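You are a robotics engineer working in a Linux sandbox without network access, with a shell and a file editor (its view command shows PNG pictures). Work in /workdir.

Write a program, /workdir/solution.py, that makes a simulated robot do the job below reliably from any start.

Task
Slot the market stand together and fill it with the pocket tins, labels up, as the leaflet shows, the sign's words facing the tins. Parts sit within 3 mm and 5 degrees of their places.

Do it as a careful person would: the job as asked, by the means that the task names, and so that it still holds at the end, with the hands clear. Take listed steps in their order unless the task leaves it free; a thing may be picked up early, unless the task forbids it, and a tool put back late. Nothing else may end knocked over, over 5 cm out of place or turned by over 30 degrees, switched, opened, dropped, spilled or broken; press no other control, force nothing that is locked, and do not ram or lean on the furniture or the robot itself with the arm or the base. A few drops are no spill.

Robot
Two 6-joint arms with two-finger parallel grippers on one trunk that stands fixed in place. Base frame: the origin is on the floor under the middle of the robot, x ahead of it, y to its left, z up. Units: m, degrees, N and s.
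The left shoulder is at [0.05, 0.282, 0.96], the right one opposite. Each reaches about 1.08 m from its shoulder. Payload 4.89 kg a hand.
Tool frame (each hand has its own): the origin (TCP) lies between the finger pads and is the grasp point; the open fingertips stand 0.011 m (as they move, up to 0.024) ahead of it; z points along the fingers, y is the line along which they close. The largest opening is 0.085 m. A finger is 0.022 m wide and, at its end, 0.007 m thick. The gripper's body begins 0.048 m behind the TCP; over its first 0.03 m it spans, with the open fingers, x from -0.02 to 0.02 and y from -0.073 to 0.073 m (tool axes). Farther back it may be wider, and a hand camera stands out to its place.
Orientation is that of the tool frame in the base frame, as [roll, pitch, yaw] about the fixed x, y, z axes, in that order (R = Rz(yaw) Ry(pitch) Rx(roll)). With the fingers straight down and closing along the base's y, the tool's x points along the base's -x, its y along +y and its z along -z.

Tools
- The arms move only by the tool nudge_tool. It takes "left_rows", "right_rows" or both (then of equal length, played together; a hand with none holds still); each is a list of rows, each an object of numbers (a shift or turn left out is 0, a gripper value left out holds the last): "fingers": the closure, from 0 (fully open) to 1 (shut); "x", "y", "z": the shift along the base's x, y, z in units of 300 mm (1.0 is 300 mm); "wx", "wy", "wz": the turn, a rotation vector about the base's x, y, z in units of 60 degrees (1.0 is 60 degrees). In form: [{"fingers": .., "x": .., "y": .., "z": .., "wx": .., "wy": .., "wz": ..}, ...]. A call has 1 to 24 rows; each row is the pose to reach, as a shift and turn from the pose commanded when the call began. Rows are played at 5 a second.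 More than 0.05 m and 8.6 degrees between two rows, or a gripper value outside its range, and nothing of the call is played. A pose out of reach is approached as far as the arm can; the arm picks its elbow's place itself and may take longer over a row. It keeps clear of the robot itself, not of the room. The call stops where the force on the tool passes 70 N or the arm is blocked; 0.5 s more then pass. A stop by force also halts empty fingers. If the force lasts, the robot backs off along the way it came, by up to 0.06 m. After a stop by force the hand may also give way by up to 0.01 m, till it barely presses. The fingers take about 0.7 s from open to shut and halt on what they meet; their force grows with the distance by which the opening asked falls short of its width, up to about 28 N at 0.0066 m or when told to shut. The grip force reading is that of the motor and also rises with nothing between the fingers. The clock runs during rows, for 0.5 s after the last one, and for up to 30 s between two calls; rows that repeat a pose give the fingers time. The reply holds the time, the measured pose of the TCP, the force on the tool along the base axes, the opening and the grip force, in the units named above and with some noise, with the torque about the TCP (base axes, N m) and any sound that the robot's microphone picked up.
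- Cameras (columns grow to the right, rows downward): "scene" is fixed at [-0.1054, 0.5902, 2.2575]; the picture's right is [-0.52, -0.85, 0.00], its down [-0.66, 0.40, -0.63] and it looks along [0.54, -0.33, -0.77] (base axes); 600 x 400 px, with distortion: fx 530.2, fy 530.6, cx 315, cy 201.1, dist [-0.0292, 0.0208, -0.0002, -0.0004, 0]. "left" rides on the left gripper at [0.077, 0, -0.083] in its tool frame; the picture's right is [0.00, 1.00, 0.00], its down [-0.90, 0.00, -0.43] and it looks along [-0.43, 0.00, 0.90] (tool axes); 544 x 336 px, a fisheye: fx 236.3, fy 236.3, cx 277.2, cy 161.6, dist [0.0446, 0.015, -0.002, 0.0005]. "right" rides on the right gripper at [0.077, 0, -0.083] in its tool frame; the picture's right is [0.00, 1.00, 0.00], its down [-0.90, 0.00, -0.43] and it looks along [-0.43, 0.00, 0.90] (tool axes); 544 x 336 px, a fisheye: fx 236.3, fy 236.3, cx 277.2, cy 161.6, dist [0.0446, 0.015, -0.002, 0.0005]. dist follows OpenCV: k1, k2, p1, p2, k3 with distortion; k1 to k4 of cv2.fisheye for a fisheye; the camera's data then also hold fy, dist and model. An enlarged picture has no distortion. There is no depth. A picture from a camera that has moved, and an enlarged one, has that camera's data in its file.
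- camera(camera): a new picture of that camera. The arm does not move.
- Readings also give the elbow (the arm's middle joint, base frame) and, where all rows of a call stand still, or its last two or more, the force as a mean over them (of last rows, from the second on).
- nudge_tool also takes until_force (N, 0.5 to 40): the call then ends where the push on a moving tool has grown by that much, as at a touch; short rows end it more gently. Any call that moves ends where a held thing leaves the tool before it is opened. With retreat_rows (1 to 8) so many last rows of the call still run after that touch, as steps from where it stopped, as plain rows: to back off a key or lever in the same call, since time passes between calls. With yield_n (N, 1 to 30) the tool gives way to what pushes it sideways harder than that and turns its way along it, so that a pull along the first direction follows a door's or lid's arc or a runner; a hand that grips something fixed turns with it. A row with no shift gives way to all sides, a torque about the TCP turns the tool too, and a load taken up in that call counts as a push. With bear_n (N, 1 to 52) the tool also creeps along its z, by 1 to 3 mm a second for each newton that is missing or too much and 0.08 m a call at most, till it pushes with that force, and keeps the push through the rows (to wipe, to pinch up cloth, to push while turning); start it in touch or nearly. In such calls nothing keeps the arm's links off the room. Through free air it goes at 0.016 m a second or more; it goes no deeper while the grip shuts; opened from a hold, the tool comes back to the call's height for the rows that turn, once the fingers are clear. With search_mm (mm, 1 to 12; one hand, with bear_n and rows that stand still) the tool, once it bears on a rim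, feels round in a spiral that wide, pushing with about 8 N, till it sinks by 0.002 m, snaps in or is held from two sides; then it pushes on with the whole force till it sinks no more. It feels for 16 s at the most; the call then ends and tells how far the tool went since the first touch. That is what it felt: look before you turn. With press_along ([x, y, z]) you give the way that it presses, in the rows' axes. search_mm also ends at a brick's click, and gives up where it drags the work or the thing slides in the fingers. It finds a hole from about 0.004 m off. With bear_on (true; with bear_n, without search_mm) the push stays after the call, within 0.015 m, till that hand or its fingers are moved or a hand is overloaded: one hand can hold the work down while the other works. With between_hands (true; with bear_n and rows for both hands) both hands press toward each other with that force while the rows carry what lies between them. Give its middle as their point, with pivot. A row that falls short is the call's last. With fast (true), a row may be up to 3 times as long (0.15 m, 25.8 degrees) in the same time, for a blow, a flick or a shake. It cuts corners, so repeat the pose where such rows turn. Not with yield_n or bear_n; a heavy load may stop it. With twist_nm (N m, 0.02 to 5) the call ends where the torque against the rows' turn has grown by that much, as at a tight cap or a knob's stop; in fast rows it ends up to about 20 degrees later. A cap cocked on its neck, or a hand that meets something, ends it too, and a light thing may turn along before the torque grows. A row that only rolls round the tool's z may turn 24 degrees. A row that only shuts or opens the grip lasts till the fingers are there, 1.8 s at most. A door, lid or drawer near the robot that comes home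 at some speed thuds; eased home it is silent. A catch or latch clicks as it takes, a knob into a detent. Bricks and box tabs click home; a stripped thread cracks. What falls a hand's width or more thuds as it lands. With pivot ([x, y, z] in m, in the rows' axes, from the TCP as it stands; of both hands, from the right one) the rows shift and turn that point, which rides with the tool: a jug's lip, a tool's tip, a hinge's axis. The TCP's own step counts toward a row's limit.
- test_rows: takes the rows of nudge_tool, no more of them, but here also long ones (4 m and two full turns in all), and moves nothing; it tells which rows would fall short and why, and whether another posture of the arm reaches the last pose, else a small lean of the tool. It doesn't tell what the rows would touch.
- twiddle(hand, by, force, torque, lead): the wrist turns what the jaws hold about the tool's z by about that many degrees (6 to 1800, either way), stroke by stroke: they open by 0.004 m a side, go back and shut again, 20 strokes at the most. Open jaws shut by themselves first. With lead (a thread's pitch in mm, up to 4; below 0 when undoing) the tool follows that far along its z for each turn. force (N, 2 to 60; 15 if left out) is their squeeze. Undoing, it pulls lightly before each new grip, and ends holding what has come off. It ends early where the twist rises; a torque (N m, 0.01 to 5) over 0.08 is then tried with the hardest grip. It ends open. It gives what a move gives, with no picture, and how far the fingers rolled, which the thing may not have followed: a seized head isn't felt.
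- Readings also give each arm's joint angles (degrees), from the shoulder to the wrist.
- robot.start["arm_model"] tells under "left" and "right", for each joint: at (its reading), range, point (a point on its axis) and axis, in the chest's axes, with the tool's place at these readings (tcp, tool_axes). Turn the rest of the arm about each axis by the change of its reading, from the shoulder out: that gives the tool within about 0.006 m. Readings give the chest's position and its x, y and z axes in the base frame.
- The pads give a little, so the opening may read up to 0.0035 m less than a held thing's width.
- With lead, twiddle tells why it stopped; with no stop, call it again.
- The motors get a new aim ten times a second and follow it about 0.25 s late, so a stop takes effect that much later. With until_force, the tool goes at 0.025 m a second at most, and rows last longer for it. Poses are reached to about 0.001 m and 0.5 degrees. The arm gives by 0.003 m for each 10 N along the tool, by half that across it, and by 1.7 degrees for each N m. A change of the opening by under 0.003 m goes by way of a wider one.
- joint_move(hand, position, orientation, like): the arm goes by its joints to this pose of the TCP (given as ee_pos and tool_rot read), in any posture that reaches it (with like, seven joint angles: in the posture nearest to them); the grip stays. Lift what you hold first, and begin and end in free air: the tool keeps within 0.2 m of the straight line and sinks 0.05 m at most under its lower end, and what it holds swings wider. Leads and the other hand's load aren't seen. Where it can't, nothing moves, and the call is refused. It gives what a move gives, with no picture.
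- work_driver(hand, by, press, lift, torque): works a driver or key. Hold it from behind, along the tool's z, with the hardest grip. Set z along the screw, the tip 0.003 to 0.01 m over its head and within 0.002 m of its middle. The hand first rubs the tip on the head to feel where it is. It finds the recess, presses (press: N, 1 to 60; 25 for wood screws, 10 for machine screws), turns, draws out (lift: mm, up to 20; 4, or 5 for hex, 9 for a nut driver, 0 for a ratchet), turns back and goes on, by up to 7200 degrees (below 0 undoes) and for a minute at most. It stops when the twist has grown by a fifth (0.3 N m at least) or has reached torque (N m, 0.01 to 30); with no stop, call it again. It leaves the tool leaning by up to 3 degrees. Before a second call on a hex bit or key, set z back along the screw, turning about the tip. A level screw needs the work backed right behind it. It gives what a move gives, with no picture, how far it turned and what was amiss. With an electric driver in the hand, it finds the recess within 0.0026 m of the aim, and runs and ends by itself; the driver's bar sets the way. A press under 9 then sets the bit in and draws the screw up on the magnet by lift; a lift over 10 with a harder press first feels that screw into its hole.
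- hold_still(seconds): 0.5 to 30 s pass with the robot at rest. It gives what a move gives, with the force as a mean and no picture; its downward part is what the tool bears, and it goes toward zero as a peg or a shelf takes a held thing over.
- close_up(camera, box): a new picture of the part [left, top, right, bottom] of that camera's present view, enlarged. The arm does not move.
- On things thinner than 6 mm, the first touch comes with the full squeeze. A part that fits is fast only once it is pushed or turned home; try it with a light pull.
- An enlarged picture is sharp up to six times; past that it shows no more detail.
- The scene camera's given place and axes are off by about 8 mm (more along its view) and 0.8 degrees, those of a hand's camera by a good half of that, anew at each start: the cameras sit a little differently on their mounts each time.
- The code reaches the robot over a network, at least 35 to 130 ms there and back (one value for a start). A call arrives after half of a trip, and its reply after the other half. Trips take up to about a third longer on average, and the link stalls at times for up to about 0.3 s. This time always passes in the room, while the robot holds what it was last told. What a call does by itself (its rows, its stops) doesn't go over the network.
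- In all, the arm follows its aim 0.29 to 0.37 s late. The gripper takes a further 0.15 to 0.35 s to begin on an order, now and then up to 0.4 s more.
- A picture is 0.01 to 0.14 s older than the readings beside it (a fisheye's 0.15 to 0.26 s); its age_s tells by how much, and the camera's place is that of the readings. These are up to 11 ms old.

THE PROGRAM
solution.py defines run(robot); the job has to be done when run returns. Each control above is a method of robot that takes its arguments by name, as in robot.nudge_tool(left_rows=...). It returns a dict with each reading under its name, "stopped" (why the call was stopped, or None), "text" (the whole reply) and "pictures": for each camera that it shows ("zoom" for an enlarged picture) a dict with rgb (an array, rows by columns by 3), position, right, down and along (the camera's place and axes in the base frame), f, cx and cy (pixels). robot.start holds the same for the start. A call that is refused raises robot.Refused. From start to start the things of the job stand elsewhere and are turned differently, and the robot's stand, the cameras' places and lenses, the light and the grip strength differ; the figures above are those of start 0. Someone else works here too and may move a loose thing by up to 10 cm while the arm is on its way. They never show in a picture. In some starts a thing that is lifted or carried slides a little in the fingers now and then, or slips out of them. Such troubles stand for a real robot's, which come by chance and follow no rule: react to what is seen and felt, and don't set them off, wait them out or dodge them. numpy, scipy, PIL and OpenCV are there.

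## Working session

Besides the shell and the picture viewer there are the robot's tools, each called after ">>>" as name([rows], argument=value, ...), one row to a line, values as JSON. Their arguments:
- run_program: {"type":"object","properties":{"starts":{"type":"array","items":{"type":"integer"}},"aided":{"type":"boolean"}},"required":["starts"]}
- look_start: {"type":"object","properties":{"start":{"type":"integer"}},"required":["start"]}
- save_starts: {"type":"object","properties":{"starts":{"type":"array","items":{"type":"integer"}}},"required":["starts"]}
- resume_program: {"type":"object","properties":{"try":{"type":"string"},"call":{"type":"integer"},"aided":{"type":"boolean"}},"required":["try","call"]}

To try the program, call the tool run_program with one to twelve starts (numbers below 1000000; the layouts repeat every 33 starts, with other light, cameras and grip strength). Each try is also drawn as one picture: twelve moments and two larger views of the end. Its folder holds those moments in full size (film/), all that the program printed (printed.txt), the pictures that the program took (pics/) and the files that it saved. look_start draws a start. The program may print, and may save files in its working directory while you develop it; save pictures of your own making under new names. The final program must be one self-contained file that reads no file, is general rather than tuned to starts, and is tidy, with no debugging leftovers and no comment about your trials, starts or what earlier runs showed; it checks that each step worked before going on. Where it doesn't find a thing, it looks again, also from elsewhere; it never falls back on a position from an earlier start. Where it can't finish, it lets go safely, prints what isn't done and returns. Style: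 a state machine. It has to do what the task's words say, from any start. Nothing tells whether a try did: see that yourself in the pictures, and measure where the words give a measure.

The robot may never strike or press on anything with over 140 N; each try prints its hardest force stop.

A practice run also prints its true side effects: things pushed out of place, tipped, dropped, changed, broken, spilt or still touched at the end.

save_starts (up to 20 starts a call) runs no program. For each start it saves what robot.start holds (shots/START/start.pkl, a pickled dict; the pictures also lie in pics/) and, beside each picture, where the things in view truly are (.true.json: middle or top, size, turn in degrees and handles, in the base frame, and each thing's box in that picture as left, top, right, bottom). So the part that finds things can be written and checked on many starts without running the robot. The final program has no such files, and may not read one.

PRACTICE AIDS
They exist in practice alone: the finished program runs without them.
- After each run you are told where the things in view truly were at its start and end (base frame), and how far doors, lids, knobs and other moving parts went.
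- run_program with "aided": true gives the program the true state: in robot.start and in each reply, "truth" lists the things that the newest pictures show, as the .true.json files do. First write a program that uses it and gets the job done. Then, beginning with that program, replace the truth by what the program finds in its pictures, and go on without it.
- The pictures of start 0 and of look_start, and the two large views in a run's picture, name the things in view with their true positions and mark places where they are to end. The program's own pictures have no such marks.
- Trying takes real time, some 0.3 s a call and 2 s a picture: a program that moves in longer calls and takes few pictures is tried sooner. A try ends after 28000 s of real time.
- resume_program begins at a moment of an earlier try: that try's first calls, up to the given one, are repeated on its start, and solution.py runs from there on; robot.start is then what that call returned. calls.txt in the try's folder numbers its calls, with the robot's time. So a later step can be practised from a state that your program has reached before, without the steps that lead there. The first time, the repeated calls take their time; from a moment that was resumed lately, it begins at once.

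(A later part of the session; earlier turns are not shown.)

```bash
cd /workdir && wc -l src/*.py && cat mk.sh && cat lg.sh && cat src/a_geometry.py src/b_vision.py
```

```text
   314 src/a_geometry.py
   249 src/b_vision.py
   285 src/c_arm.py
   339 src/d_world.py
   252 src/e_plan.py
   660 src/f_job.py
  2099 total
#!/bin/bash
# mk.sh [dev file ...] : build solution.py from src, with development hooks appended; mk.sh final : without them
cd /workdir; cat src/[a-z]_*.py > core.py; cat core.py hook.py > dev.py
if [ "$1" == final ]; then grep -v '#dev$' core.py > solution.py; else cat dev.py "$@" > solution.py; fi
python3 -m py_compile solution.py
#!/bin/bash
# lg.sh run [grep pattern] : the level 0/1 log of a run
d=$(ls -d /workdir/runs/$1* | tail -1); grep -h '^[01]|' $d/log.txt | cut -c3- | grep -v ' == ' | grep -E "${2:-.}" | sed -e 's/  */ /g' -e 's/\[ /[/g' -e "s/np.float64//g" -e "s/np.int64//g"
"""Slot the market stand together and fill it with the pocket tins.

The job follows the leaflet: two sides, three shelves, the calendula, comfrey
and lavender tins from the lowest shelf up, and last the sign.

Things are found by fitting their edges to enlarged pictures of the hand
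cameras. Poses are 4 x 4 matrices in the desk frame: its origin is the middle
of the plinth's top, x points to the back of the stand, y to the left, z up.
"""
import contextlib
import enum
import functools
import itertools

import cv2
import numpy as np
from scipy.ndimage import median_filter
from scipy.optimize import least_squares
from scipy.spatial.transform import Rotation

MM = 0.001
UP = np.array([0.0, 0.0, 1.0])
FULL_OPENING = 0.085
SPARE_REACH = 4 * MM

# The kit's dimensions.
DESK_Z = -22 * MM
MAT_Z = -13 * MM
GROOVE_X, GROOVE_Y, GROOVE_DEPTH = 7 * MM, 98 * MM, 14 * MM
TABS = [(-71 * MM, 34 * MM), (-13 * MM, 64 * MM), (45 * MM, 94 * MM)]  # along a side, tread height
TAB_HEIGHT = 13 * MM
FORK_X, FORK_TOP, SIGN_SEAT, NOTCH = 87 * MM, 152 * MM, 120 * MM, 12 * MM
POCKETS = (-60 * MM, 0.0, 60 * MM)
POCKET_FLOOR = 5.5 * MM
ROW_COLOURS = ("calendula", "comfrey", "lavender")


# ---------------------------------------------------------------- poses

def unit(vectors):
    return vectors / (np.linalg.norm(vectors, axis=-1, keepdims=True) + 1e-12)


def shift(x=0.0, y=0.0, z=0.0):
    pose = np.eye(4)
    pose[:3, 3] = x, y, z
    return pose


def turn(axes, degrees):
    pose = np.eye(4)
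    pose[:3, :3] = Rotation.from_euler(axes, degrees, degrees=True).as_matrix()
    return pose


def twist(vector):
    """The pose of a shift (first three numbers) and a rotation vector (last three)."""
    pose = shift(*vector[:3])
    pose[:3, :3] = cv2.Rodrigues(np.array(vector[3:], float))[0]
    return pose


def inverse(pose):
    result = np.eye(4)
    result[:3, :3] = pose[:3, :3].T
    result[:3, 3] = -pose[:3, :3].T @ pose[:3, 3]
    return result


def carry(pose, points):
    return np.asarray(points) @ pose[:3, :3].T + pose[:3, 3]


def placed(pose, position):
    """The same orientation at another position."""
    result = pose.copy()
    result[:3, 3] = position
    return result


def rotation_between(start, end):
    return Rotation.from_matrix(end[:3, :3] @ start[:3, :3].T).as_rotvec()


def gap_between(a, b):
    """Distance and angle (degrees) between two poses."""
    return np.linalg.norm(a[:3, 3] - b[:3, 3]), np.degrees(np.linalg.norm(rotation_between(a, b)))


def heading_of(pose):
    """The turn about the vertical, read from the y axis."""
    return np.degrees(np.arctan2(-pose[0, 1], pose[1, 1]))


def tilt_of(pose):
    return np.degrees(np.arccos(np.clip(pose[2, 2], -1, 1)))


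def wrap(degrees):
    return (degrees + 180) % 360 - 180


def hand_pose(heading, tilt):
    """Fingers down, leaning by tilt toward the heading; the camera trails behind."""
    return turn("yz", [180 - tilt, heading])


# ---------------------------------------------------------------- models of the things

def boxes_mm(*boxes):
    """Boxes given as (x0, x1, y0, y1, z0, z1) in mm, as an array of low and high corners."""
    return np.sort(np.array(boxes, float).reshape(-1, 3, 2), axis=2).transpose(0, 2, 1) * MM


def cubes(middles, half):
    return np.stack([middles - half, middles + half], 1)


def corners_of(boxes, margin=0.0):
    """The corners of one box round them all."""
    return np.array(list(itertools.product(*zip(boxes[:, 0].min(0) - margin, boxes[:, 1].max(0) + margin))))


def skin(boxes, spacing):
    """Points that cover the faces of the boxes."""
    points = []
    for low, high in boxes:
        axes = [np.linspace(a, b, int(np.ceil((b - a) / spacing)) + 1) for a, b in zip(low, high)]
        grid = np.stack(np.meshgrid(*axes), -1).reshape(-1, 3)
        points.append(grid[((grid == low) | (grid == high)).any(1)])
    return np.vstack(points)


def polyline(corners, facing=(0, 0, 0), closed=True):
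    """Samples (point, tangent, facing) along straight edges between corners given in mm."""
    corners = np.array(corners, float) * MM
    samples = []
    for a, b in list(zip(corners, np.roll(corners, -1, 0)))[:None if closed else -1]:
        length = np.linalg.norm(b - a)
        if length > 5 * MM:
            count = int(np.clip(length / (3 * MM), 3, 30))
            for part in np.linspace(2 * MM / length, 1 - 2 * MM / length, count):
                samples.append([a + part * (b - a), (b - a) / length, facing])
    return samples


def rectangle(x0, x1, y0, y1, z, facing=(0, 0, 1)):
    return polyline([(x0, y0, z), (x1, y0, z), (x1, y1, z), (x0, y1, z)], facing)


def circle(x, z, radius, count, rise=1.0, outward=0.0):
    samples = []
    for angle in np.arange(count) * 2 * np.pi / count:
        out = np.array([np.cos(angle), np.sin(angle), 0])
        samples.append([(radius * out + (x, 0, z)) * MM, np.cross(UP, out), rise * UP + outward * out])
    return samples


def board(outline, thickness):
    """The edges of an upright board with this outline (x, z)."""
    half = thickness / 2
    samples = [s for y in (-half, half) for s in polyline([(x, y, z) for x, z in outline])]
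    return samples + [s for x, z in outline for s in polyline([(x, -half, z), (x, half, z)], closed=False)]


class Shape:
    """A thing's edges, and boxes that stand for its bulk.

    Spans tell, for each axis along which fingers can close on it, where they then touch it (mm).
    Faint edges are only of use where the thing is not seen from above.
    """

    def __init__(self, name, samples, boxes, faint=(), round_=False, **spans):
        self.name, self.boxes, self.round = name, boxes, round_
        self.spans = {"xyz".index(axis): np.array(span) * MM for axis, span in spans.items()}
        self.points, self.tangents, self.facings = np.array([*samples, *faint], float).transpose(1, 0, 2)
        self.faint = np.arange(len(self.points)) >= len(samples)
        self.rising = round_ & (self.facings[:, 2] == 1)  # a label's edge, which is whiter outside
        self.skin = skin(boxes, 8 * MM)
        self.middle = (self.skin.min(0) + self.skin.max(0)) / 2

    def visible(self, pose, eye):
        """Which of its edge samples the thing turns toward an eye."""
        eye = carry(inverse(pose), eye)
        sight = unit(eye - self.points)
        facing = (np.sum(self.facings * sight, 1) > 0.12) | ~self.facings.any(1)
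        covered = self.faint & (sight[:, 2] > 0.4) if self.round else hidden(eye, self.points, [Solid(self.boxes)])
        return facing & ~covered & (np.abs(np.sum(self.tangents * sight, 1)) < 0.97)

    def closing_axis(self, grip):
        return max(self.spans, key=lambda axis: abs(grip[axis, 1]))

    def width(self, grip):
        """How wide the thing is between the pads; a grip is the tool's pose in the thing's frame."""
        return np.ptp(self.spans[self.closing_axis(grip)])

    def resting(self, pose, height):
        """This orientation, with the thing's middle over the origin and its lowest point at a height."""
        points = self.skin @ pose[:3, :3].T
        return placed(pose, [*-(pose[:3, :3] @ self.middle)[:2], height - points[:, 2].min()])


def plinth_shape():
    samples = rectangle(-118, 118, -118, 118, 0) + rectangle(-114, -100, -110, 110, 0)
    samples += rectangle(-92.7, 106.7, 93.05, 102.95, 0) + rectangle(-92.7, 106.7, -102.95, -93.05, 0)
    return Shape("plinth", samples, boxes_mm((-118, 118, -118, 118, -22, 0)))


def side_shape():
    outline, boxes = [(-99, 1)], []
    for (x, z), front in zip(np.array(TABS) / MM, (-99, -41, 17)):
        outline += [(front, z), (x - 10, z), (x - 10, z + 10), (x - 8, z + 13), (x + 8, z + 13),
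                    (x + 10, z + 10), (x + 10, z), (front + 58, z)]
        boxes += [(front, 99, -4.5, 4.5, 0, z), (x - 9, x + 9, -4.5, 4.5, 0, z + 13)]
    outline += [(75, 152), (82, 152), (83.3, 148), (83.3, 132), (90.7, 132), (90.7, 148), (92, 152),
                (99, 152), (99, 1)]
    boxes += [(75, 99, -4.5, 4.5, 0, 132), (75, 82.5, -4.5, 4.5, 130, 152), (91.5, 99, -4.5, 4.5, 130, 152)]
    return Shape("side", board(outline, 9), boxes_mm(*boxes), y=(-4.5, 4.5), z=(0, 77))


def shelf_shape():
    samples = rectangle(-114, 114, -26, 26, 11, (0, 0, 0)) + rectangle(-114, 114, -26, 26, 0, (0, 0, 0))
    for x, (z, facing) in itertools.product((-98, 98), ((11, UP), (0, -UP))):
        samples += rectangle(x - 5.2, x + 5.2, -10.6, 10.6, z, facing)
    for x in POCKETS:
        samples += circle(x / MM, 11, 21.2, 28)
    return Shape("shelf", samples, boxes_mm((-114, 114, -26, 26, 0, 11)), y=(-26, 26))


def sign_shape():
    outline = [(-114, 1), (-114, 62), (114, 62), (114, 1), (103.3, 1), (103.3, 13), (92.7, 13), (92.7, 1),
               (-92.7, 1), (-92.7, 13), (-103.3, 13), (-103.3, 1)]
    face = (0, -1, 0)
    samples = board(outline, 6) + polyline([(-80.5, -3, 19), (80.5, -3, 19), (80.5, -3, 55), (-80.5, -3, 55)], face)
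    boxes = boxes_mm((-114, 114, -3, 3, 13, 62), (-92.7, 92.7, -3, 3, 0, 14),
                     (-114, -103.3, -3, 3, 0, 14), (103.3, 114, -3, 3, 0, 14))
    return Shape("sign", samples, boxes, y=(-3, 3), z=(0, 62))


def tin_shape():
    samples = circle(0, 19, 18.3, 48) + circle(0, 1.0, 19.3, 24, -0.15, 1.0)
    faint = circle(0, 0, 18.6, 48, -1.0) + circle(0, 8.8, 19.6, 36, 0.0, 1.0) + circle(0, 18.3, 19.7, 36, 0.0, 1.0)
    boxes = boxes_mm((-20, 20, -9, 9, 0, 19), (-9, 9, -20, 20, 0, 19), (-16, 16, -16, 16, 0, 19))
    return Shape("tin", samples, boxes, faint, round_=True, x=(-20, 20), y=(-20, 20), z=(0, 19))


PLINTH, SIDE, SHELF, SIGN, TIN = plinth_shape(), side_shape(), shelf_shape(), sign_shape(), tin_shape()


def fingertip(opening):
    """How far the fingertips stand ahead of the TCP."""
    return np.sqrt(0.0572 ** 2 - (opening / 2 - 0.006) ** 2) - 0.0331


def gripper_boxes(opening):
    tip, gap = fingertip(opening) / MM, opening / 2 / MM
    boxes = [(-20, 20, -40, 40, -90, -48), (-39, 39, -39, 39, -200, -88)]
    for s in (-1, 1):
        boxes += [(-11, 11, s * gap, s * (gap + 7), tip - 36, tip),
                  (-8, 8, s * (gap + 7), s * (gap + 12), tip - 36, tip - 8),
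                  (-18, 18, s * gap, s * (gap + 16), -60, tip - 33),
                  (-14, 14, s * gap, s * (gap + 31), -60, tip - 41),
                  (-20, 20, s * 30, s * max(62, gap + 31), -90, -46)]
    return boxes_mm(*boxes)


CAMERA_BOXES = boxes_mm((64, 102, -15, 15, -113, -76), (38, 70, -7, 7, -127, -98), (-58, -28, -22, 22, -120, -76))


def hand_boxes(opening):
    return np.vstack([gripper_boxes(opening), CAMERA_BOXES])


def grown(boxes, margin):
    return boxes + np.array([[-margin], [margin]])


class Solid:
    """Boxes at a pose."""

    def __init__(self, boxes, pose=np.eye(4)):
        self.boxes, self.back = boxes, inverse(pose)
        corners = carry(pose, corners_of(boxes))
        self.low, self.high = corners.min(0), corners.max(0)


def hidden(eye, points, solids):
    """Which points the solids hide from the eye."""
    result = np.zeros(len(points), bool)
    for solid in solids:
        origin = carry(solid.back, eye)
        rays = (carry(solid.back, points) - origin)[:, None] + 1e-12
        a, b = (solid.boxes[:, 0] + 0.3 * MM - origin) / rays, (solid.boxes[:, 1] - 0.3 * MM - origin) / rays
        enter, leave = np.minimum(a, b).max(2), np.maximum(a, b).min(2)
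        result |= ((enter < leave) & (enter < 1) & (leave > 0)).any(1)
    return result


def clearance(points, solids, enough=0.03):
    """The least distance from the points to the solids; negative inside them."""
    x, y, z = np.ascontiguousarray(points.T)
    least, low, high = enough, np.array([x.min(), y.min(), z.min()]), np.array([x.max(), y.max(), z.max()])
    for solid in solids:
        (x0, y0, z0), (x1, y1, z1) = solid.low - max(least, 0), solid.high + max(least, 0)
        if low[2] < z1 and low[1] < y1 and high[1] > y0 and low[0] < x1 and high[0] > x0:
            near = points[(z < z1) & (z > z0) & (y < y1) & (y > y0) & (x < x1) & (x > x0)]
            if len(near):
                near = carry(solid.back, near)[:, None]
                beyond = np.maximum(solid.boxes[:, 0] - near, near - solid.boxes[:, 1])
                distance = np.linalg.norm(np.maximum(beyond, 0), axis=2) + np.minimum(beyond.max(2), 0)
                least = min(least, distance.min())
    return least


# ---------------------------------------------------------------- seeing

CONTRAST = np.array([[1 / 3, 1 / 3, 1 / 3], [1.0, -1.0, 0.0], [0.0, 0.8, -0.8]], np.float32)
EDGE_MIN = 0.035
RIM_SCALE = 2000  # pixels per metre from which the bare rim round a label shows
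BINS = 8


def camera_pose(picture):
    u, _, v = np.linalg.svd(np.column_stack([picture["right"], picture["down"], picture["along"]]))
    pose = shift(*picture["position"])
    pose[:3, :3] = u @ v
    return pose


def distort(picture, rays):
    """The pixels at which a camera with a real lens shows rays given in its own axes."""
    k = picture["dist"]
    off_axis = np.hypot(rays[..., 0], rays[..., 1]) + 1e-9
    if picture["model"] == "fisheye":
        t = np.arctan2(off_axis, rays[..., 2])
        radius = t * (1 + k[0] * t ** 2 + k[1] * t ** 4 + k[2] * t ** 6 + k[3] * t ** 8)
    else:
        t = np.minimum(off_axis / np.maximum(rays[..., 2], 1e-6), 2)
        radius = t * (1 + k[0] * t ** 2 + k[1] * t ** 4)
    scale = (radius / off_axis)[..., None] * (picture["f"], picture["fy"])
    return rays[..., :2] * scale + (picture["cx"], picture["cy"])


def sample(image, pixels):
    pixels = pixels.astype(np.float32)
    return cv2.remap(image, pixels[..., 0], pixels[..., 1], cv2.INTER_LINEAR, borderMode=cv2.BORDER_REPLICATE)


class View:
    """An enlarged picture, with the camera's and the hand's poses when it was taken."""

    def __init__(self, picture, tool, eye, opening):
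        self.rgb = np.asarray(picture["rgb"])
        self.f, self.centre = picture["f"], np.array([picture["cx"], picture["cy"]])
        self.tool, self.camera, self.opening, self.blockers = tool, tool @ eye, opening, []
        self.image = cv2.GaussianBlur(self.rgb.astype(np.float32) @ CONTRAST.T, (0, 0), 0.8)
        self.size = np.array(self.rgb.shape[1::-1])

    def project(self, points):
        local = carry(inverse(self.camera), points)
        depth = np.maximum(local[..., 2], 1e-3)
        return self.centre + self.f * local[..., :2] / depth[..., None], depth

    def shows(self, points, solids=(), border=4):
        pixels, depth = self.project(points)
        inside = ((pixels > border) & (pixels < self.size - 1 - border)).all(1) & (depth > 0.015)
        fingers = grown(gripper_boxes(self.opening), 1.5 * MM)
        return inside & ~hidden(self.camera[:3, 3], points, [Solid(fingers, self.tool), *self.blockers, *solids])

    def colours(self, points):
        return sample(self.rgb, self.project(points)[0][None])[0].astype(float)

    def edges(self, shape, pose, solids=()):
        """The samples of a shape that should show: indices, pixels, unit normals and pixels per metre."""
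        points, tangents = carry(pose, shape.points), shape.tangents @ pose[:3, :3].T
        index = np.flatnonzero(shape.visible(pose, self.camera[:3, 3]) & self.shows(points, solids))
        pixels, depth = self.project(points[index])
        along = unit(self.project(points[index] + 1e-4 * tangents[index])[0] - pixels)
        return index, pixels, along[:, ::-1] * (-1, 1), self.f / depth

    def match(self, shape, pose, reach, solids=()):
        """For each sample that should show, the picture's edge within reach (m) across it."""
        index, pixels, normals, scale = self.edges(shape, pose, solids)
        if not len(index):
            return index, pixels, normals, np.zeros(0), scale
        span = np.clip(reach * scale, 1.5, 30)[:, None]
        steps = np.arange(-np.ceil(span.max()) - 1, np.ceil(span.max()) + 1.1, 0.5)
        line = pixels[:, None] + steps[:, None] * normals[:, None]
        aside = 1.5 * normals[:, None, ::-1] * (1, -1)
        before, on, after = (sample(self.image, line + k * aside) for k in (-1, 0, 1))
        profile = (before + on + after) / 3
        across = np.linalg.norm(profile[:, 2:] - profile[:, :-2], axis=2)
        lengthwise = np.linalg.norm(after - before, axis=2)[:, 1:-1] / 3
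        light = profile[..., 0].mean(1, keepdims=True) + 25
        a, b, c, steps = across[:, :-2], across[:, 1:-1], across[:, 2:], steps[2:-2]
        peak = (b >= a) & (b > c) & (b > 2 * lengthwise[:, 1:-1]) & (b > EDGE_MIN * light) & (np.abs(steps) <= span)
        whiteness = (profile @ np.linalg.inv(CONTRAST).T).min(2)
        rising = shape.rising[index] & (scale > RIM_SCALE)
        peak &= ~rising[:, None] | (whiteness[:, 3:-1] > whiteness[:, 1:-3])
        merit = np.where(peak, np.sqrt(b / light) * np.exp(-(steps / span) ** 2), 0)
        best = np.arange(len(index)), merit.argmax(1)
        offset = steps[best[1]] + 0.25 * (a - c)[best] / np.minimum((a - 2 * b + c)[best], -1e-6)
        strength = np.where(peak[best], (b / light)[best], 0)
        offset = np.where(peak[best], offset, 0)
        return index, pixels + offset[:, None] * normals, normals, strength, scale

    def edge_maps(self, radius):
        """How much more than its surroundings each pixel lies near an edge, for each edge direction."""
        gx, gy = (cv2.Sobel(self.image, cv2.CV_32F, *d, scale=0.125) for d in ((1, 0), (0, 1)))
        xx, yy, xy = (gx * gx).sum(2), (gy * gy).sum(2), (gx * gy).sum(2)
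        power = np.hypot(xx - yy, 2 * xy) / (cv2.blur(self.image[..., 0], (9, 9)) + 25) ** 2
        strength, direction = power / (power + (2 * EDGE_MIN) ** 2), np.arctan2(2 * xy, xx - yy) / 2
        disc = cv2.getStructuringElement(cv2.MORPH_ELLIPSE, (2 * radius + 1,) * 2)
        maps = []
        for k in range(BINS):
            near = cv2.dilate((strength * np.cos(direction - k * np.pi / BINS) ** 10).astype(np.float32), disc)
            near = cv2.GaussianBlur(near, (0, 0), 0.6 * radius)
            maps.append(near - 0.7 * cv2.blur(near, (10 * radius + 1,) * 2))
        return np.array(maps)


class Fit:
    """A pose, the share of the expected edges that the pictures bear out, and how many they are."""

    def __init__(self, pose, shares, count):
        self.pose, self.shares, self.count = pose, shares, count
        self.support = min(shares, default=0.0)
        self.merit = count * self.support

    def good(self, support=0.55, count=25):
        return self.support >= support and self.count >= count


def fit_pose(shape, pose, views, sigma, reach=3 * MM, solids=()):
    """Refine a pose. Sigma is how far it may be off: three shifts (mm) and three turns (degrees), in its own axes."""
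    stiffness = np.diag(1 / (np.r_[np.array(sigma[:3]) * MM, np.radians(sigma[3:])] + 1e-7) ** 2)
    prior, change = pose, np.zeros(6)
    for reach in np.geomspace(reach, 0.7 * MM, max(3, int(2.5 * np.log2(reach / (0.35 * MM))))):
        matches = [view.match(shape, pose, reach, solids) for view in views]
        for _ in range(3):
            lhs, rhs = stiffness.copy(), -stiffness @ change
            for view, (index, found, normals, strength, scale) in zip(views, matches):
                to_camera = inverse(view.camera) @ pose
                local = carry(to_camera, shape.points[index])
                flat = local[:, :2] / local[:, 2:]
                error = np.sum((view.centre + view.f * flat - found) * normals, 1)
                pull = np.c_[normals, -np.sum(normals * flat, 1)] * (view.f / local[:, 2:]) @ to_camera[:3, :3]
                jacobian = np.c_[pull, np.cross(shape.points[index], pull)]
                noise = np.maximum(0.5, 0.15 * MM * scale)
                weight = np.minimum(strength / (3 * EDGE_MIN), 1) / (3 * noise) ** 2
                weight /= 1 + (error / np.maximum(noise, 0.35 * reach * scale)) ** 2
                lhs += jacobian.T @ (weight[:, None] * jacobian)
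                rhs -= jacobian.T @ (weight * error)
            change += np.linalg.solve(lhs, rhs)
            pose = prior @ twist(change)
    return judge_pose(shape, pose, views, solids)


def judge_pose(shape, pose, views, solids=()):
    shares, count = [], 0
    for view in views:
        index, found, _, strength, scale = view.match(shape, pose, 0.8 * MM, solids)
        error = np.linalg.norm(view.project(carry(pose, shape.points[index]))[0] - found, axis=1)
        borne_out = (strength > 0) & (error < np.maximum(1.2, 0.6 * MM * scale))
        count += borne_out.sum()
        if len(index) >= 12:
            shares.append(borne_out.mean())
    return Fit(pose, shares, count)


def scan(shape, turns, views, low, high, step, count, plane=np.eye(3)[:2]):
    """The likeliest poses of a shape: each of the given poses is tried at all shifts in a plane from low to high."""
    xs, ys = np.arange(low[0], high[0] + step, step), np.arange(low[1], high[1] + step, step)
    grid = np.stack(np.meshgrid(xs, ys, indexing="ij"), -1).reshape(-1, 2) @ plane
    scores = np.zeros((len(turns), len(grid)), np.float32)
    for view in views:
        axes, centre = view.camera[:3, :3], grid.mean(0) + turns[0][:3, 3]
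        maps = view.edge_maps(max(1, round(0.6 * step * view.f / np.linalg.norm(centre - view.camera[:3, 3]))))
        moves = (grid @ axes).astype(np.float32)
        for score, pose in zip(scores, turns):
            index = np.flatnonzero(shape.visible(pose, view.camera[:3, 3] - grid.mean(0)))
            index = index[np.linspace(0, len(index) - 1, min(len(index), 90)).astype(int)]
            local = carry(inverse(view.camera) @ pose, shape.points[index]).astype(np.float32)
            for point, along in zip(local, shape.tangents[index] @ pose[:3, :3].T @ axes):
                x, y, z = (moves + point).T
                z = np.maximum(z, 1e-3)
                u, v = x / z, y / z
                direction = np.arctan2(along[0] - u * along[2], v * along[2] - along[1])
                k = np.rint(direction * (BINS / np.pi)).astype(int) % BINS
                u, v = np.rint(u * view.f + view.centre[0]).astype(int), np.rint(v * view.f + view.centre[1]).astype(int)
                inside = (u >= 0) & (u < view.size[0]) & (v >= 0) & (v < view.size[1])
                score += maps[k, v * inside, u * inside] * inside / len(index)
    best = scores.max(0).reshape(len(xs), len(ys))
    peaks = np.flatnonzero((best == cv2.dilate(best, np.ones((5, 5), np.uint8))) & (best > 0))
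    peaks = peaks[np.argsort(-best.ravel()[peaks])][:count]
    return [shift(*grid[i]) @ turns[scores[:, i].argmax()] for i in peaks]


def fit_together(view, things, solids, slack, plane):
    """How things that stand together are displaced, by up to slack in a plane; None if too little of them is in view."""
    samples = []
    for thing in things:
        index, axes = view.edges(thing.shape, thing.pose, solids)[0], thing.pose[:3, :3].T
        samples += zip(carry(thing.pose, thing.shape.points[index]), thing.shape.tangents[index] @ axes,
                       np.zeros((len(index), 3)))
    if len(samples) < 40:
        return None
    scene = Shape("scene", samples, boxes_mm((0, 1, 0, 1, -99, -98)))
    guesses = [np.eye(4), *scan(scene, [np.eye(4)], [view], (-slack, -slack), (slack, slack), 1.5 * MM, 3, plane)]
    fits = [fit_pose(scene, guess, [view], (slack / MM,) * 3 + (50 * slack,) * 3, 2 * MM) for guess in guesses]
    return max(fits, key=lambda fit: fit.count * (1.1 if fit is fits[0] else 1))


def register(view, things, solids, slack):
    """Correct a view's own pose, which may be off by slack, by known things in it; tells whether they show."""
    fit = fit_together(view, things, solids, slack, view.camera[:3, :2].T)
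    log("register", fit and (ps(fit.pose), "%.2f" % fit.support, fit.count))  #dev
    if not fit or not fit.good():
        return False
    view.camera, view.tool = inverse(fit.pose) @ view.camera, inverse(fit.pose) @ view.tool
    return True


def spot_plinth(pictures):
    """Rough poses of the plinth in the base frame, best first, from whole pictures of any cameras."""
    cell, half = 5 * MM, 29
    xs, ys = np.arange(0.15, 1.3, cell), np.arange(-1.0, 1.0, cell)
    px, py = np.meshgrid(*[np.arange(-half, half + 1) * cell] * 2, indexing="ij")
    templates = []
    for heading in range(-70, 71, 5):
        x, y = np.moveaxis(np.stack([px, py], -1) @ turn("z", heading)[:2, :2], -1, 0)
        stripe = (abs(x + 0.107) < 0.007) & (abs(y) < 0.11)
        flanks = (abs(x + 0.107) < 0.03) & (abs(y) < 0.13) & ~((abs(x + 0.107) < 0.012) & (abs(y) < 0.115))
        top = (abs(x - 0.01) < 0.1) & (abs(y) < 0.11)
        around = (abs(x) < 0.14) & (abs(y) < 0.14) & ((abs(x) > 0.125) | (abs(y) > 0.125))
        grooves = (abs(x - GROOVE_X) < 0.1) & (abs(abs(y) - GROOVE_Y) < 0.005)
        green = stripe / stripe.sum() - flanks / flanks.sum()
        light = around / around.sum() - 0.5 * top / top.sum() - 0.5 * grooves / grooves.sum()
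        templates.append((heading, np.float32(np.dstack([green, 0.25 * light]))))
    features = []
    for picture in pictures:
        r, g, b = np.moveaxis(cv2.GaussianBlur(np.float32(picture["rgb"]), (0, 0), 0.7) + 8, 2, 0)
        light = np.log((r + g + b) / np.median(r + g + b))
        features.append(np.dstack([np.clip(8 * (g - np.maximum(r, b)) / g, 0, 1), np.clip(light, -1.2, 0.3)]))
    found = []
    for z in np.arange(0.66, 0.87, 0.025):
        plane = np.stack([*np.meshgrid(xs, ys, indexing="ij"), np.full((len(xs), len(ys)), z)], -1)
        above = 0
        for picture, feature in zip(pictures, features):
            pixels = distort(picture, carry(inverse(camera_pose(picture)), plane))
            inside = ((pixels >= 0) & (pixels < feature.shape[1::-1])).all(2)
            above = above + sample(feature, pixels) * inside[..., None]
        for heading, template in templates:
            _, score, _, (j, i) = cv2.minMaxLoc(cv2.matchTemplate(np.float32(above), template, cv2.TM_CCORR))
            found.append((score, shift(xs[i + half], ys[j + half], z) @ turn("z", heading)))
    found.sort(key=lambda item: -item[0])
    distinct = []
    for _, pose in found:
        if all(gap_between(pose, other)[0] > 0.08 for other in distinct):
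            distinct.append(pose)
    return distinct[:3]
```

```bash
cd /workdir && cat src/c_arm.py
```

```text
# ---------------------------------------------------------------- the arms

LINK_RADIUS, BERTH = 0.06, 0.19
ROWS_PER_CALL = 21
SETTLED = 1.4 * MM


class Halted(Exception):
    """A move through free air was stopped."""

    def __init__(self, arm, reason):
        super().__init__(reason)
        self.arm = arm


@functools.lru_cache(maxsize=None)
def hand_skin(opening_mm):
    boxes = hand_boxes(opening_mm * MM)
    fine = boxes[:, 1, 2] > -0.04  # the fingers and their links, which must not straddle a thin board
    return np.vstack([skin(boxes[fine], 5.5 * MM), skin(boxes[~fine], 13 * MM)])


def bare_hand(opening):
    """Points on the hand, in the tool frame."""
    return hand_skin(round(opening / MM))


def loaded_hand(shape, grip):
    """Points on the hand and on the thing that it holds, in the tool frame."""
    return np.vstack([bare_hand(shape.width(grip)), carry(inverse(grip), shape.skin)])


def steps(start, end, length=0.04, angle=7.5):
    """Poses along the straight way from start (left out) to end."""
    distance, degrees = gap_between(start, end)
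    count = max(1, int(np.ceil(max(distance / length, degrees / angle))))
    move, rotation = end[:3, 3] - start[:3, 3], rotation_between(start, end)
    return [placed(twist(np.r_[0, 0, 0, part * rotation]) @ start, start[:3, 3] + part * move)
            for part in np.arange(1, count + 1) / count]


class Arm:
    """One arm with its hand's camera. Each arm keeps its own measure of where the desk frame is."""

    def __init__(self, robot, name):
        def length(vector, axis):
            return np.linalg.norm(np.cross(vector, axis))

        self.robot, self.name, self.reading = robot, name, robot.start
        model, chest = robot.start["arm_model"][name], np.array(robot.start["chest position"])
        joints, tcp = np.array(model["point"]), np.array(model["tcp"])
        across, fingers = np.array(model["axis"][1]), np.array(model["tool_axes"][2])
        self.base = chest + joints[0]
        self.upper, self.fore = length(joints[3] - joints[1], across), length(joints[4] - joints[3], across)
        self.link, self.hand = length(joints[6] - joints[5], fingers), (tcp - joints[5]) @ fingers
        self.offset = (joints[5] - joints[0]) @ across
        self.lens = {key: value for key, value in robot.start["pictures"][name].items() if key != "rgb"}
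        self.aim = self.measured()
        self.eye, self.desk, self.calibrated = inverse(self.aim) @ camera_pose(self.lens), np.eye(4), False
        self.pad_offset = None  # how far along the tool's y the camera sees the middle between the pads

    # What the arm reads.

    def read(self, key):
        return np.array(self.reading[f"{self.name}_{key}"], float)

    def measured(self):
        return placed(turn("xyz", self.read("tool_rot")), self.read("ee_pos"))

    @property
    def pose(self):
        return inverse(self.desk) @ self.measured()

    @property
    def target(self):
        """The pose that the arm was last told to take."""
        return inverse(self.desk) @ self.aim

    @property
    def opening(self):
        return float(np.clip(self.read("grip_width"), 0, FULL_OPENING))

    @property
    def force(self):
        return self.read("force") @ self.desk[:3, :3]

    # Where the arm can go.

    def outward(self, position):
        """The level direction from the arm's base to a position."""
        return unit((position - carry(inverse(self.desk), self.base)) * (1, 1, 0))

    def bearing(self, position):
        x, y, _ = self.outward(position)
        return np.degrees(np.arctan2(y, x))

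    def posture(self, pose, wrist_limit=168):
        """The reach left to spare at a pose (below zero if it can't be taken), and points along the links."""
        x, y, z, position = (self.desk @ pose)[:3].T
        wrist = position - self.hand * z - self.base
        radius = np.hypot(*wrist[:2])
        if radius < 0.24:
            return -MM, None
        angle = np.arctan2(wrist[1], wrist[0]) - np.arcsin(self.offset / radius)
        across = np.array([-np.sin(angle), np.cos(angle), 0])
        link = np.cross(z, across)
        bend = np.linalg.norm(link) + 1e-9
        link /= bend
        end = wrist - self.link * link - self.offset * across
        span = np.linalg.norm(end)
        spare = self.upper + self.fore - span
        if spare < 0 or span < 0.25 or bend < 0.3 or abs(np.arctan2(link @ y, -link @ x)) > np.radians(wrist_limit):
            return min(spare, -MM), None
        along = (self.upper ** 2 - self.fore ** 2 + span ** 2) / (2 * span)
        elbow = (along * end + np.sqrt(self.upper ** 2 - along ** 2) * np.cross(end, across)) / span
        links = np.vstack([np.linspace(elbow, end, 6), np.linspace(end, wrist - self.link * link, 3)[1:], wrist])
        return spare, carry(inverse(self.desk), links + self.base)

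    @property
    def solids(self):
        """The hand and, roughly, the links, where they now are."""
        links = self.posture(self.pose)[1]
        boxes = [] if links is None else [Solid(cubes(links, LINK_RADIUS))]
        return [Solid(hand_boxes(self.opening), self.pose), *boxes]

    @property
    def berth(self):
        """The room round the upper arm that the robot keeps the other arm out of."""
        return Solid(cubes(carry(inverse(self.desk), np.linspace(self.base, self.read("elbow"), 4)), BERTH))

    def room(self, pose, bulk, solids):
        """The spare reach, and the clearance of the links and of the hand's bulk (points in the tool frame)."""
        spare, links = self.posture(pose)
        if spare < SPARE_REACH:
            return spare, -1.0
        return spare, min(clearance(carry(pose, bulk), solids), clearance(links, solids, 0.1) - LINK_RADIUS)

    def route(self, start, goal, bulk, solids, margin=0.018):
        """Corners of a clear way to the goal, the lowest that is found; None if there is none."""
        ends = [(end[:3, 3], self.room(end, bulk, solids)[1]) for end in (start, goal)]

        def clear(a, b):
            for pose in steps(a, b, 0.015, 5)[::-1]:
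                needed = min(margin, *(max(free, -0.05) - 1.5 * MM + 0.2 * np.linalg.norm(pose[:3, 3] - at) for at, free in ends))
                if self.room(pose, bulk, solids)[1] < needed:
                    return False
            return True

        def raised(pose, height, pull):
            return shift(*(max(height - pose[2, 3], 0) * UP - pull * self.outward(pose[:3, 3]))) @ pose

        if self.posture(goal)[0] < SPARE_REACH:
            return None
        if clear(start, goal):
            return [goal]
        lowest = min(start[2, 3], goal[2, 3])
        for height in lowest + np.array([0.03, 0.06, 0.09, 0.12, 0.16, 0.2, 0.25, 0.3]):
            pulls = (0, 0.03, 0.07, 0.14)
            firsts = [p for p in (raised(start, height, pull) for pull in pulls) if clear(start, p)]
            lasts = [p for p in (raised(goal, height, pull) for pull in pulls) if firsts and clear(goal, p)]
            for first, last in itertools.product(firsts, lasts):
                if clear(first, last):
                    return [first, last, goal]
            for (first, last), swing in itertools.product(zip(firsts, lasts), (0, -45, 45)):
                middle = (first[:3, 3] + last[:3, 3]) / 2
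                neutral = placed(hand_pose(self.bearing(middle) + swing, 20), middle)
                if clear(first, neutral) and clear(neutral, last):
                    return [first, neutral, last, goal]
        return self.route(start, goal, bulk, solids, margin / 2) if margin > 0.005 else None

    def vantages(self, point, heading, tilt, distance, bulk, solids):
        """Free poses from which the camera looks at a point, beginning with the nearest to the one asked for."""
        aside = np.cross(self.outward(point), UP)
        changes = itertools.product((0, 0.04, 0.08, 0.13), (0, -20, 20, -40, 40, -65, 65, -90, 90), range(0, 50, 7))
        for farther, swing, lean in sorted(changes, key=lambda change: np.abs(change) @ (250, 0.6, 1)):
            pose = twist(np.r_[0, 0, 0, np.radians(lean) * aside]) @ hand_pose(heading + swing, tilt)
            pose = placed(pose, point - carry(pose @ self.eye, (0, 0, distance + farther)))
            spare, free = self.room(pose, bulk, solids)
            if spare > 0.015 and free > 0.02 and (pose @ self.eye)[2, 2] < -0.4:
                yield pose

    # Moving.

    def play(self, poses, opening=None, **options):
        """Play poses as rows; gives the reason if the move was stopped. The fingers narrow first, or widen last."""
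        grips = [{}] * len(poses)
        if opening is not None:
            first = len(poses) - 3 if opening > self.opening else 0
            grips[first:] = [{"fingers": float(np.clip(1 - opening / FULL_OPENING, 0, 1))}] * len(poses[first:])
        for first in range(0, len(poses), ROWS_PER_CALL):
            aims = [self.desk @ pose for pose in poses[first:first + ROWS_PER_CALL]]
            moves = [np.r_[(aim - self.aim)[:3, 3] / 0.3, np.degrees(rotation_between(self.aim, aim)) / 60] for aim in aims]
            rows = [dict(zip(("x", "y", "z", "wx", "wy", "wz"), move.tolist()), **grip)
                    for move, grip in zip(moves, grips[first:])]
            self.reading = self.robot.nudge_tool(**{f"{self.name}_rows": rows}, **options)
            stopped = self.reading["stopped"]
            if not stopped and "as far as the arm can" in self.reading["text"]:
                stopped = gap_between(self.measured(), aims[-1])[0] > 2.5 * MM and "the rows fell short"
            if stopped:
                self.aim = self.stopped_aim([self.aim, *aims], stopped)
                return stopped
            self.aim = self.measured() if options.keys() & {"yield_n", "bear_n"} else aims[-1]
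        return None

    def stopped_aim(self, aims, reason):
        """What the arm is told to hold after a stop: a pose on the rows' line, or else the one it has."""
        measured = self.measured()
        if "row's line" not in reason:
            return measured
        line = [pose for a, b in zip(aims, aims[1:]) for pose in [a, *steps(a, b, 0.2 * MM, 0.1)]]
        return min(line, key=lambda pose: gap_between(pose, measured)[0])

    def follow(self, corners, opening=None, length=0.04):
        """Go through free air by these corners and come to rest."""
        poses = [self.target]
        for corner in corners:
            poses += steps(poses[-1], corner, length)
            poses.append(corner)
        stopped = self.play(poses[1:] + [corners[-1]], opening)
        if stopped:
            raise Halted(self, stopped)

    def creep(self, *corners):
        """A short, slow move, after which the order held is checked against where the hand is; gives the miss."""
        self.follow(corners, length=0.006)
        miss = gap_between(self.aim, self.measured())[0]
        share = 0.3 if miss < SETTLED else 0.85
        change = twist(np.r_[0, 0, 0, 0.3 * rotation_between(self.aim, self.measured())])
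        self.aim = placed(change @ self.aim, ((1 - share) * self.aim + share * self.measured())[:3, 3])
        return miss

    def settle(self, goal):
        """Creep to a pose in free air, again if the hand ends up beside it."""
        for _ in range(3):
            if self.creep(goal) < SETTLED:
                break

    def feel(self, goal, force, length, **options):
        """Move toward a goal until something resists; tells whether something did."""
        return self.play(steps(self.target, goal, length, 1) + [goal], until_force=force, **options)

    def set_fingers(self, opening):
        self.play([self.target] * 3, opening)

    # Looking.

    def look(self, points):
        """An enlarged picture that holds these points."""
        local = carry(inverse(self.pose @ self.eye), points)
        flat = np.clip(local[:, :2] / np.maximum(local[:, 2:], 0.02), -1.3, 1.3)
        half = np.clip(np.ptp(flat, axis=0).max() / 2 + 0.04, 0.2, 1.1)
        u, v = np.clip((flat.min(0) + flat.max(0)) / 2, (half - 1.4, -0.6), (1.4 - half, 0.6))
        corners = distort(self.lens, np.array([[u - half, v, 1], [u + half, v, 1]]))
        box = [corners[0, 0], corners[:, 1].mean() - 8, corners[1, 0], corners[:, 1].mean() + 8]
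        picture = self.robot.close_up(camera=self.name, box=[int(round(b)) for b in box])["pictures"]["zoom"]
        return View(picture, self.pose, self.eye, self.opening)

    def calibrate(self, sightings, plinth):
        """Find the camera's true seat and the desk frame from views of the plinth, each with its pose as fitted."""
        matches = []
        for view, pose in sightings:
            index, found, normals, strength, _ = view.match(PLINTH, pose, 0.8 * MM)
            seen = strength > 0
            matches.append((view, PLINTH.points[index[seen]], found[seen], normals[seen]))

        def changes(x):
            return self.eye @ twist(x[:6]), twist(np.r_[x[6:9], 0, 0, x[9]])

        def errors(x):
            eye, desk = changes(x)
            parts = [x[:6] / 0.02]
            for view, points, found, normals in matches:
                local = carry(inverse(view.tool @ eye) @ desk @ plinth, points)
                parts.append(np.sum((view.centre + view.f * local[:, :2] / local[:, 2:] - found) * normals, 1))
            return np.concatenate(parts)

        rough = least_squares(errors, np.zeros(10), x_scale=0.01).x
        result = least_squares(errors, rough, x_scale=0.01, loss="cauchy", f_scale=0.4)
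        self.calibrated = np.median(np.abs(result.fun)) < 0.6
        log(self.name, "calibration", result.x[:3] * 1e3, np.degrees(result.x[3:6]), "residual %.2f" % np.median(np.abs(result.fun)))  #dev
        if self.calibrated:
            self.eye, desk = changes(result.x)
            self.desk = self.desk @ desk
```

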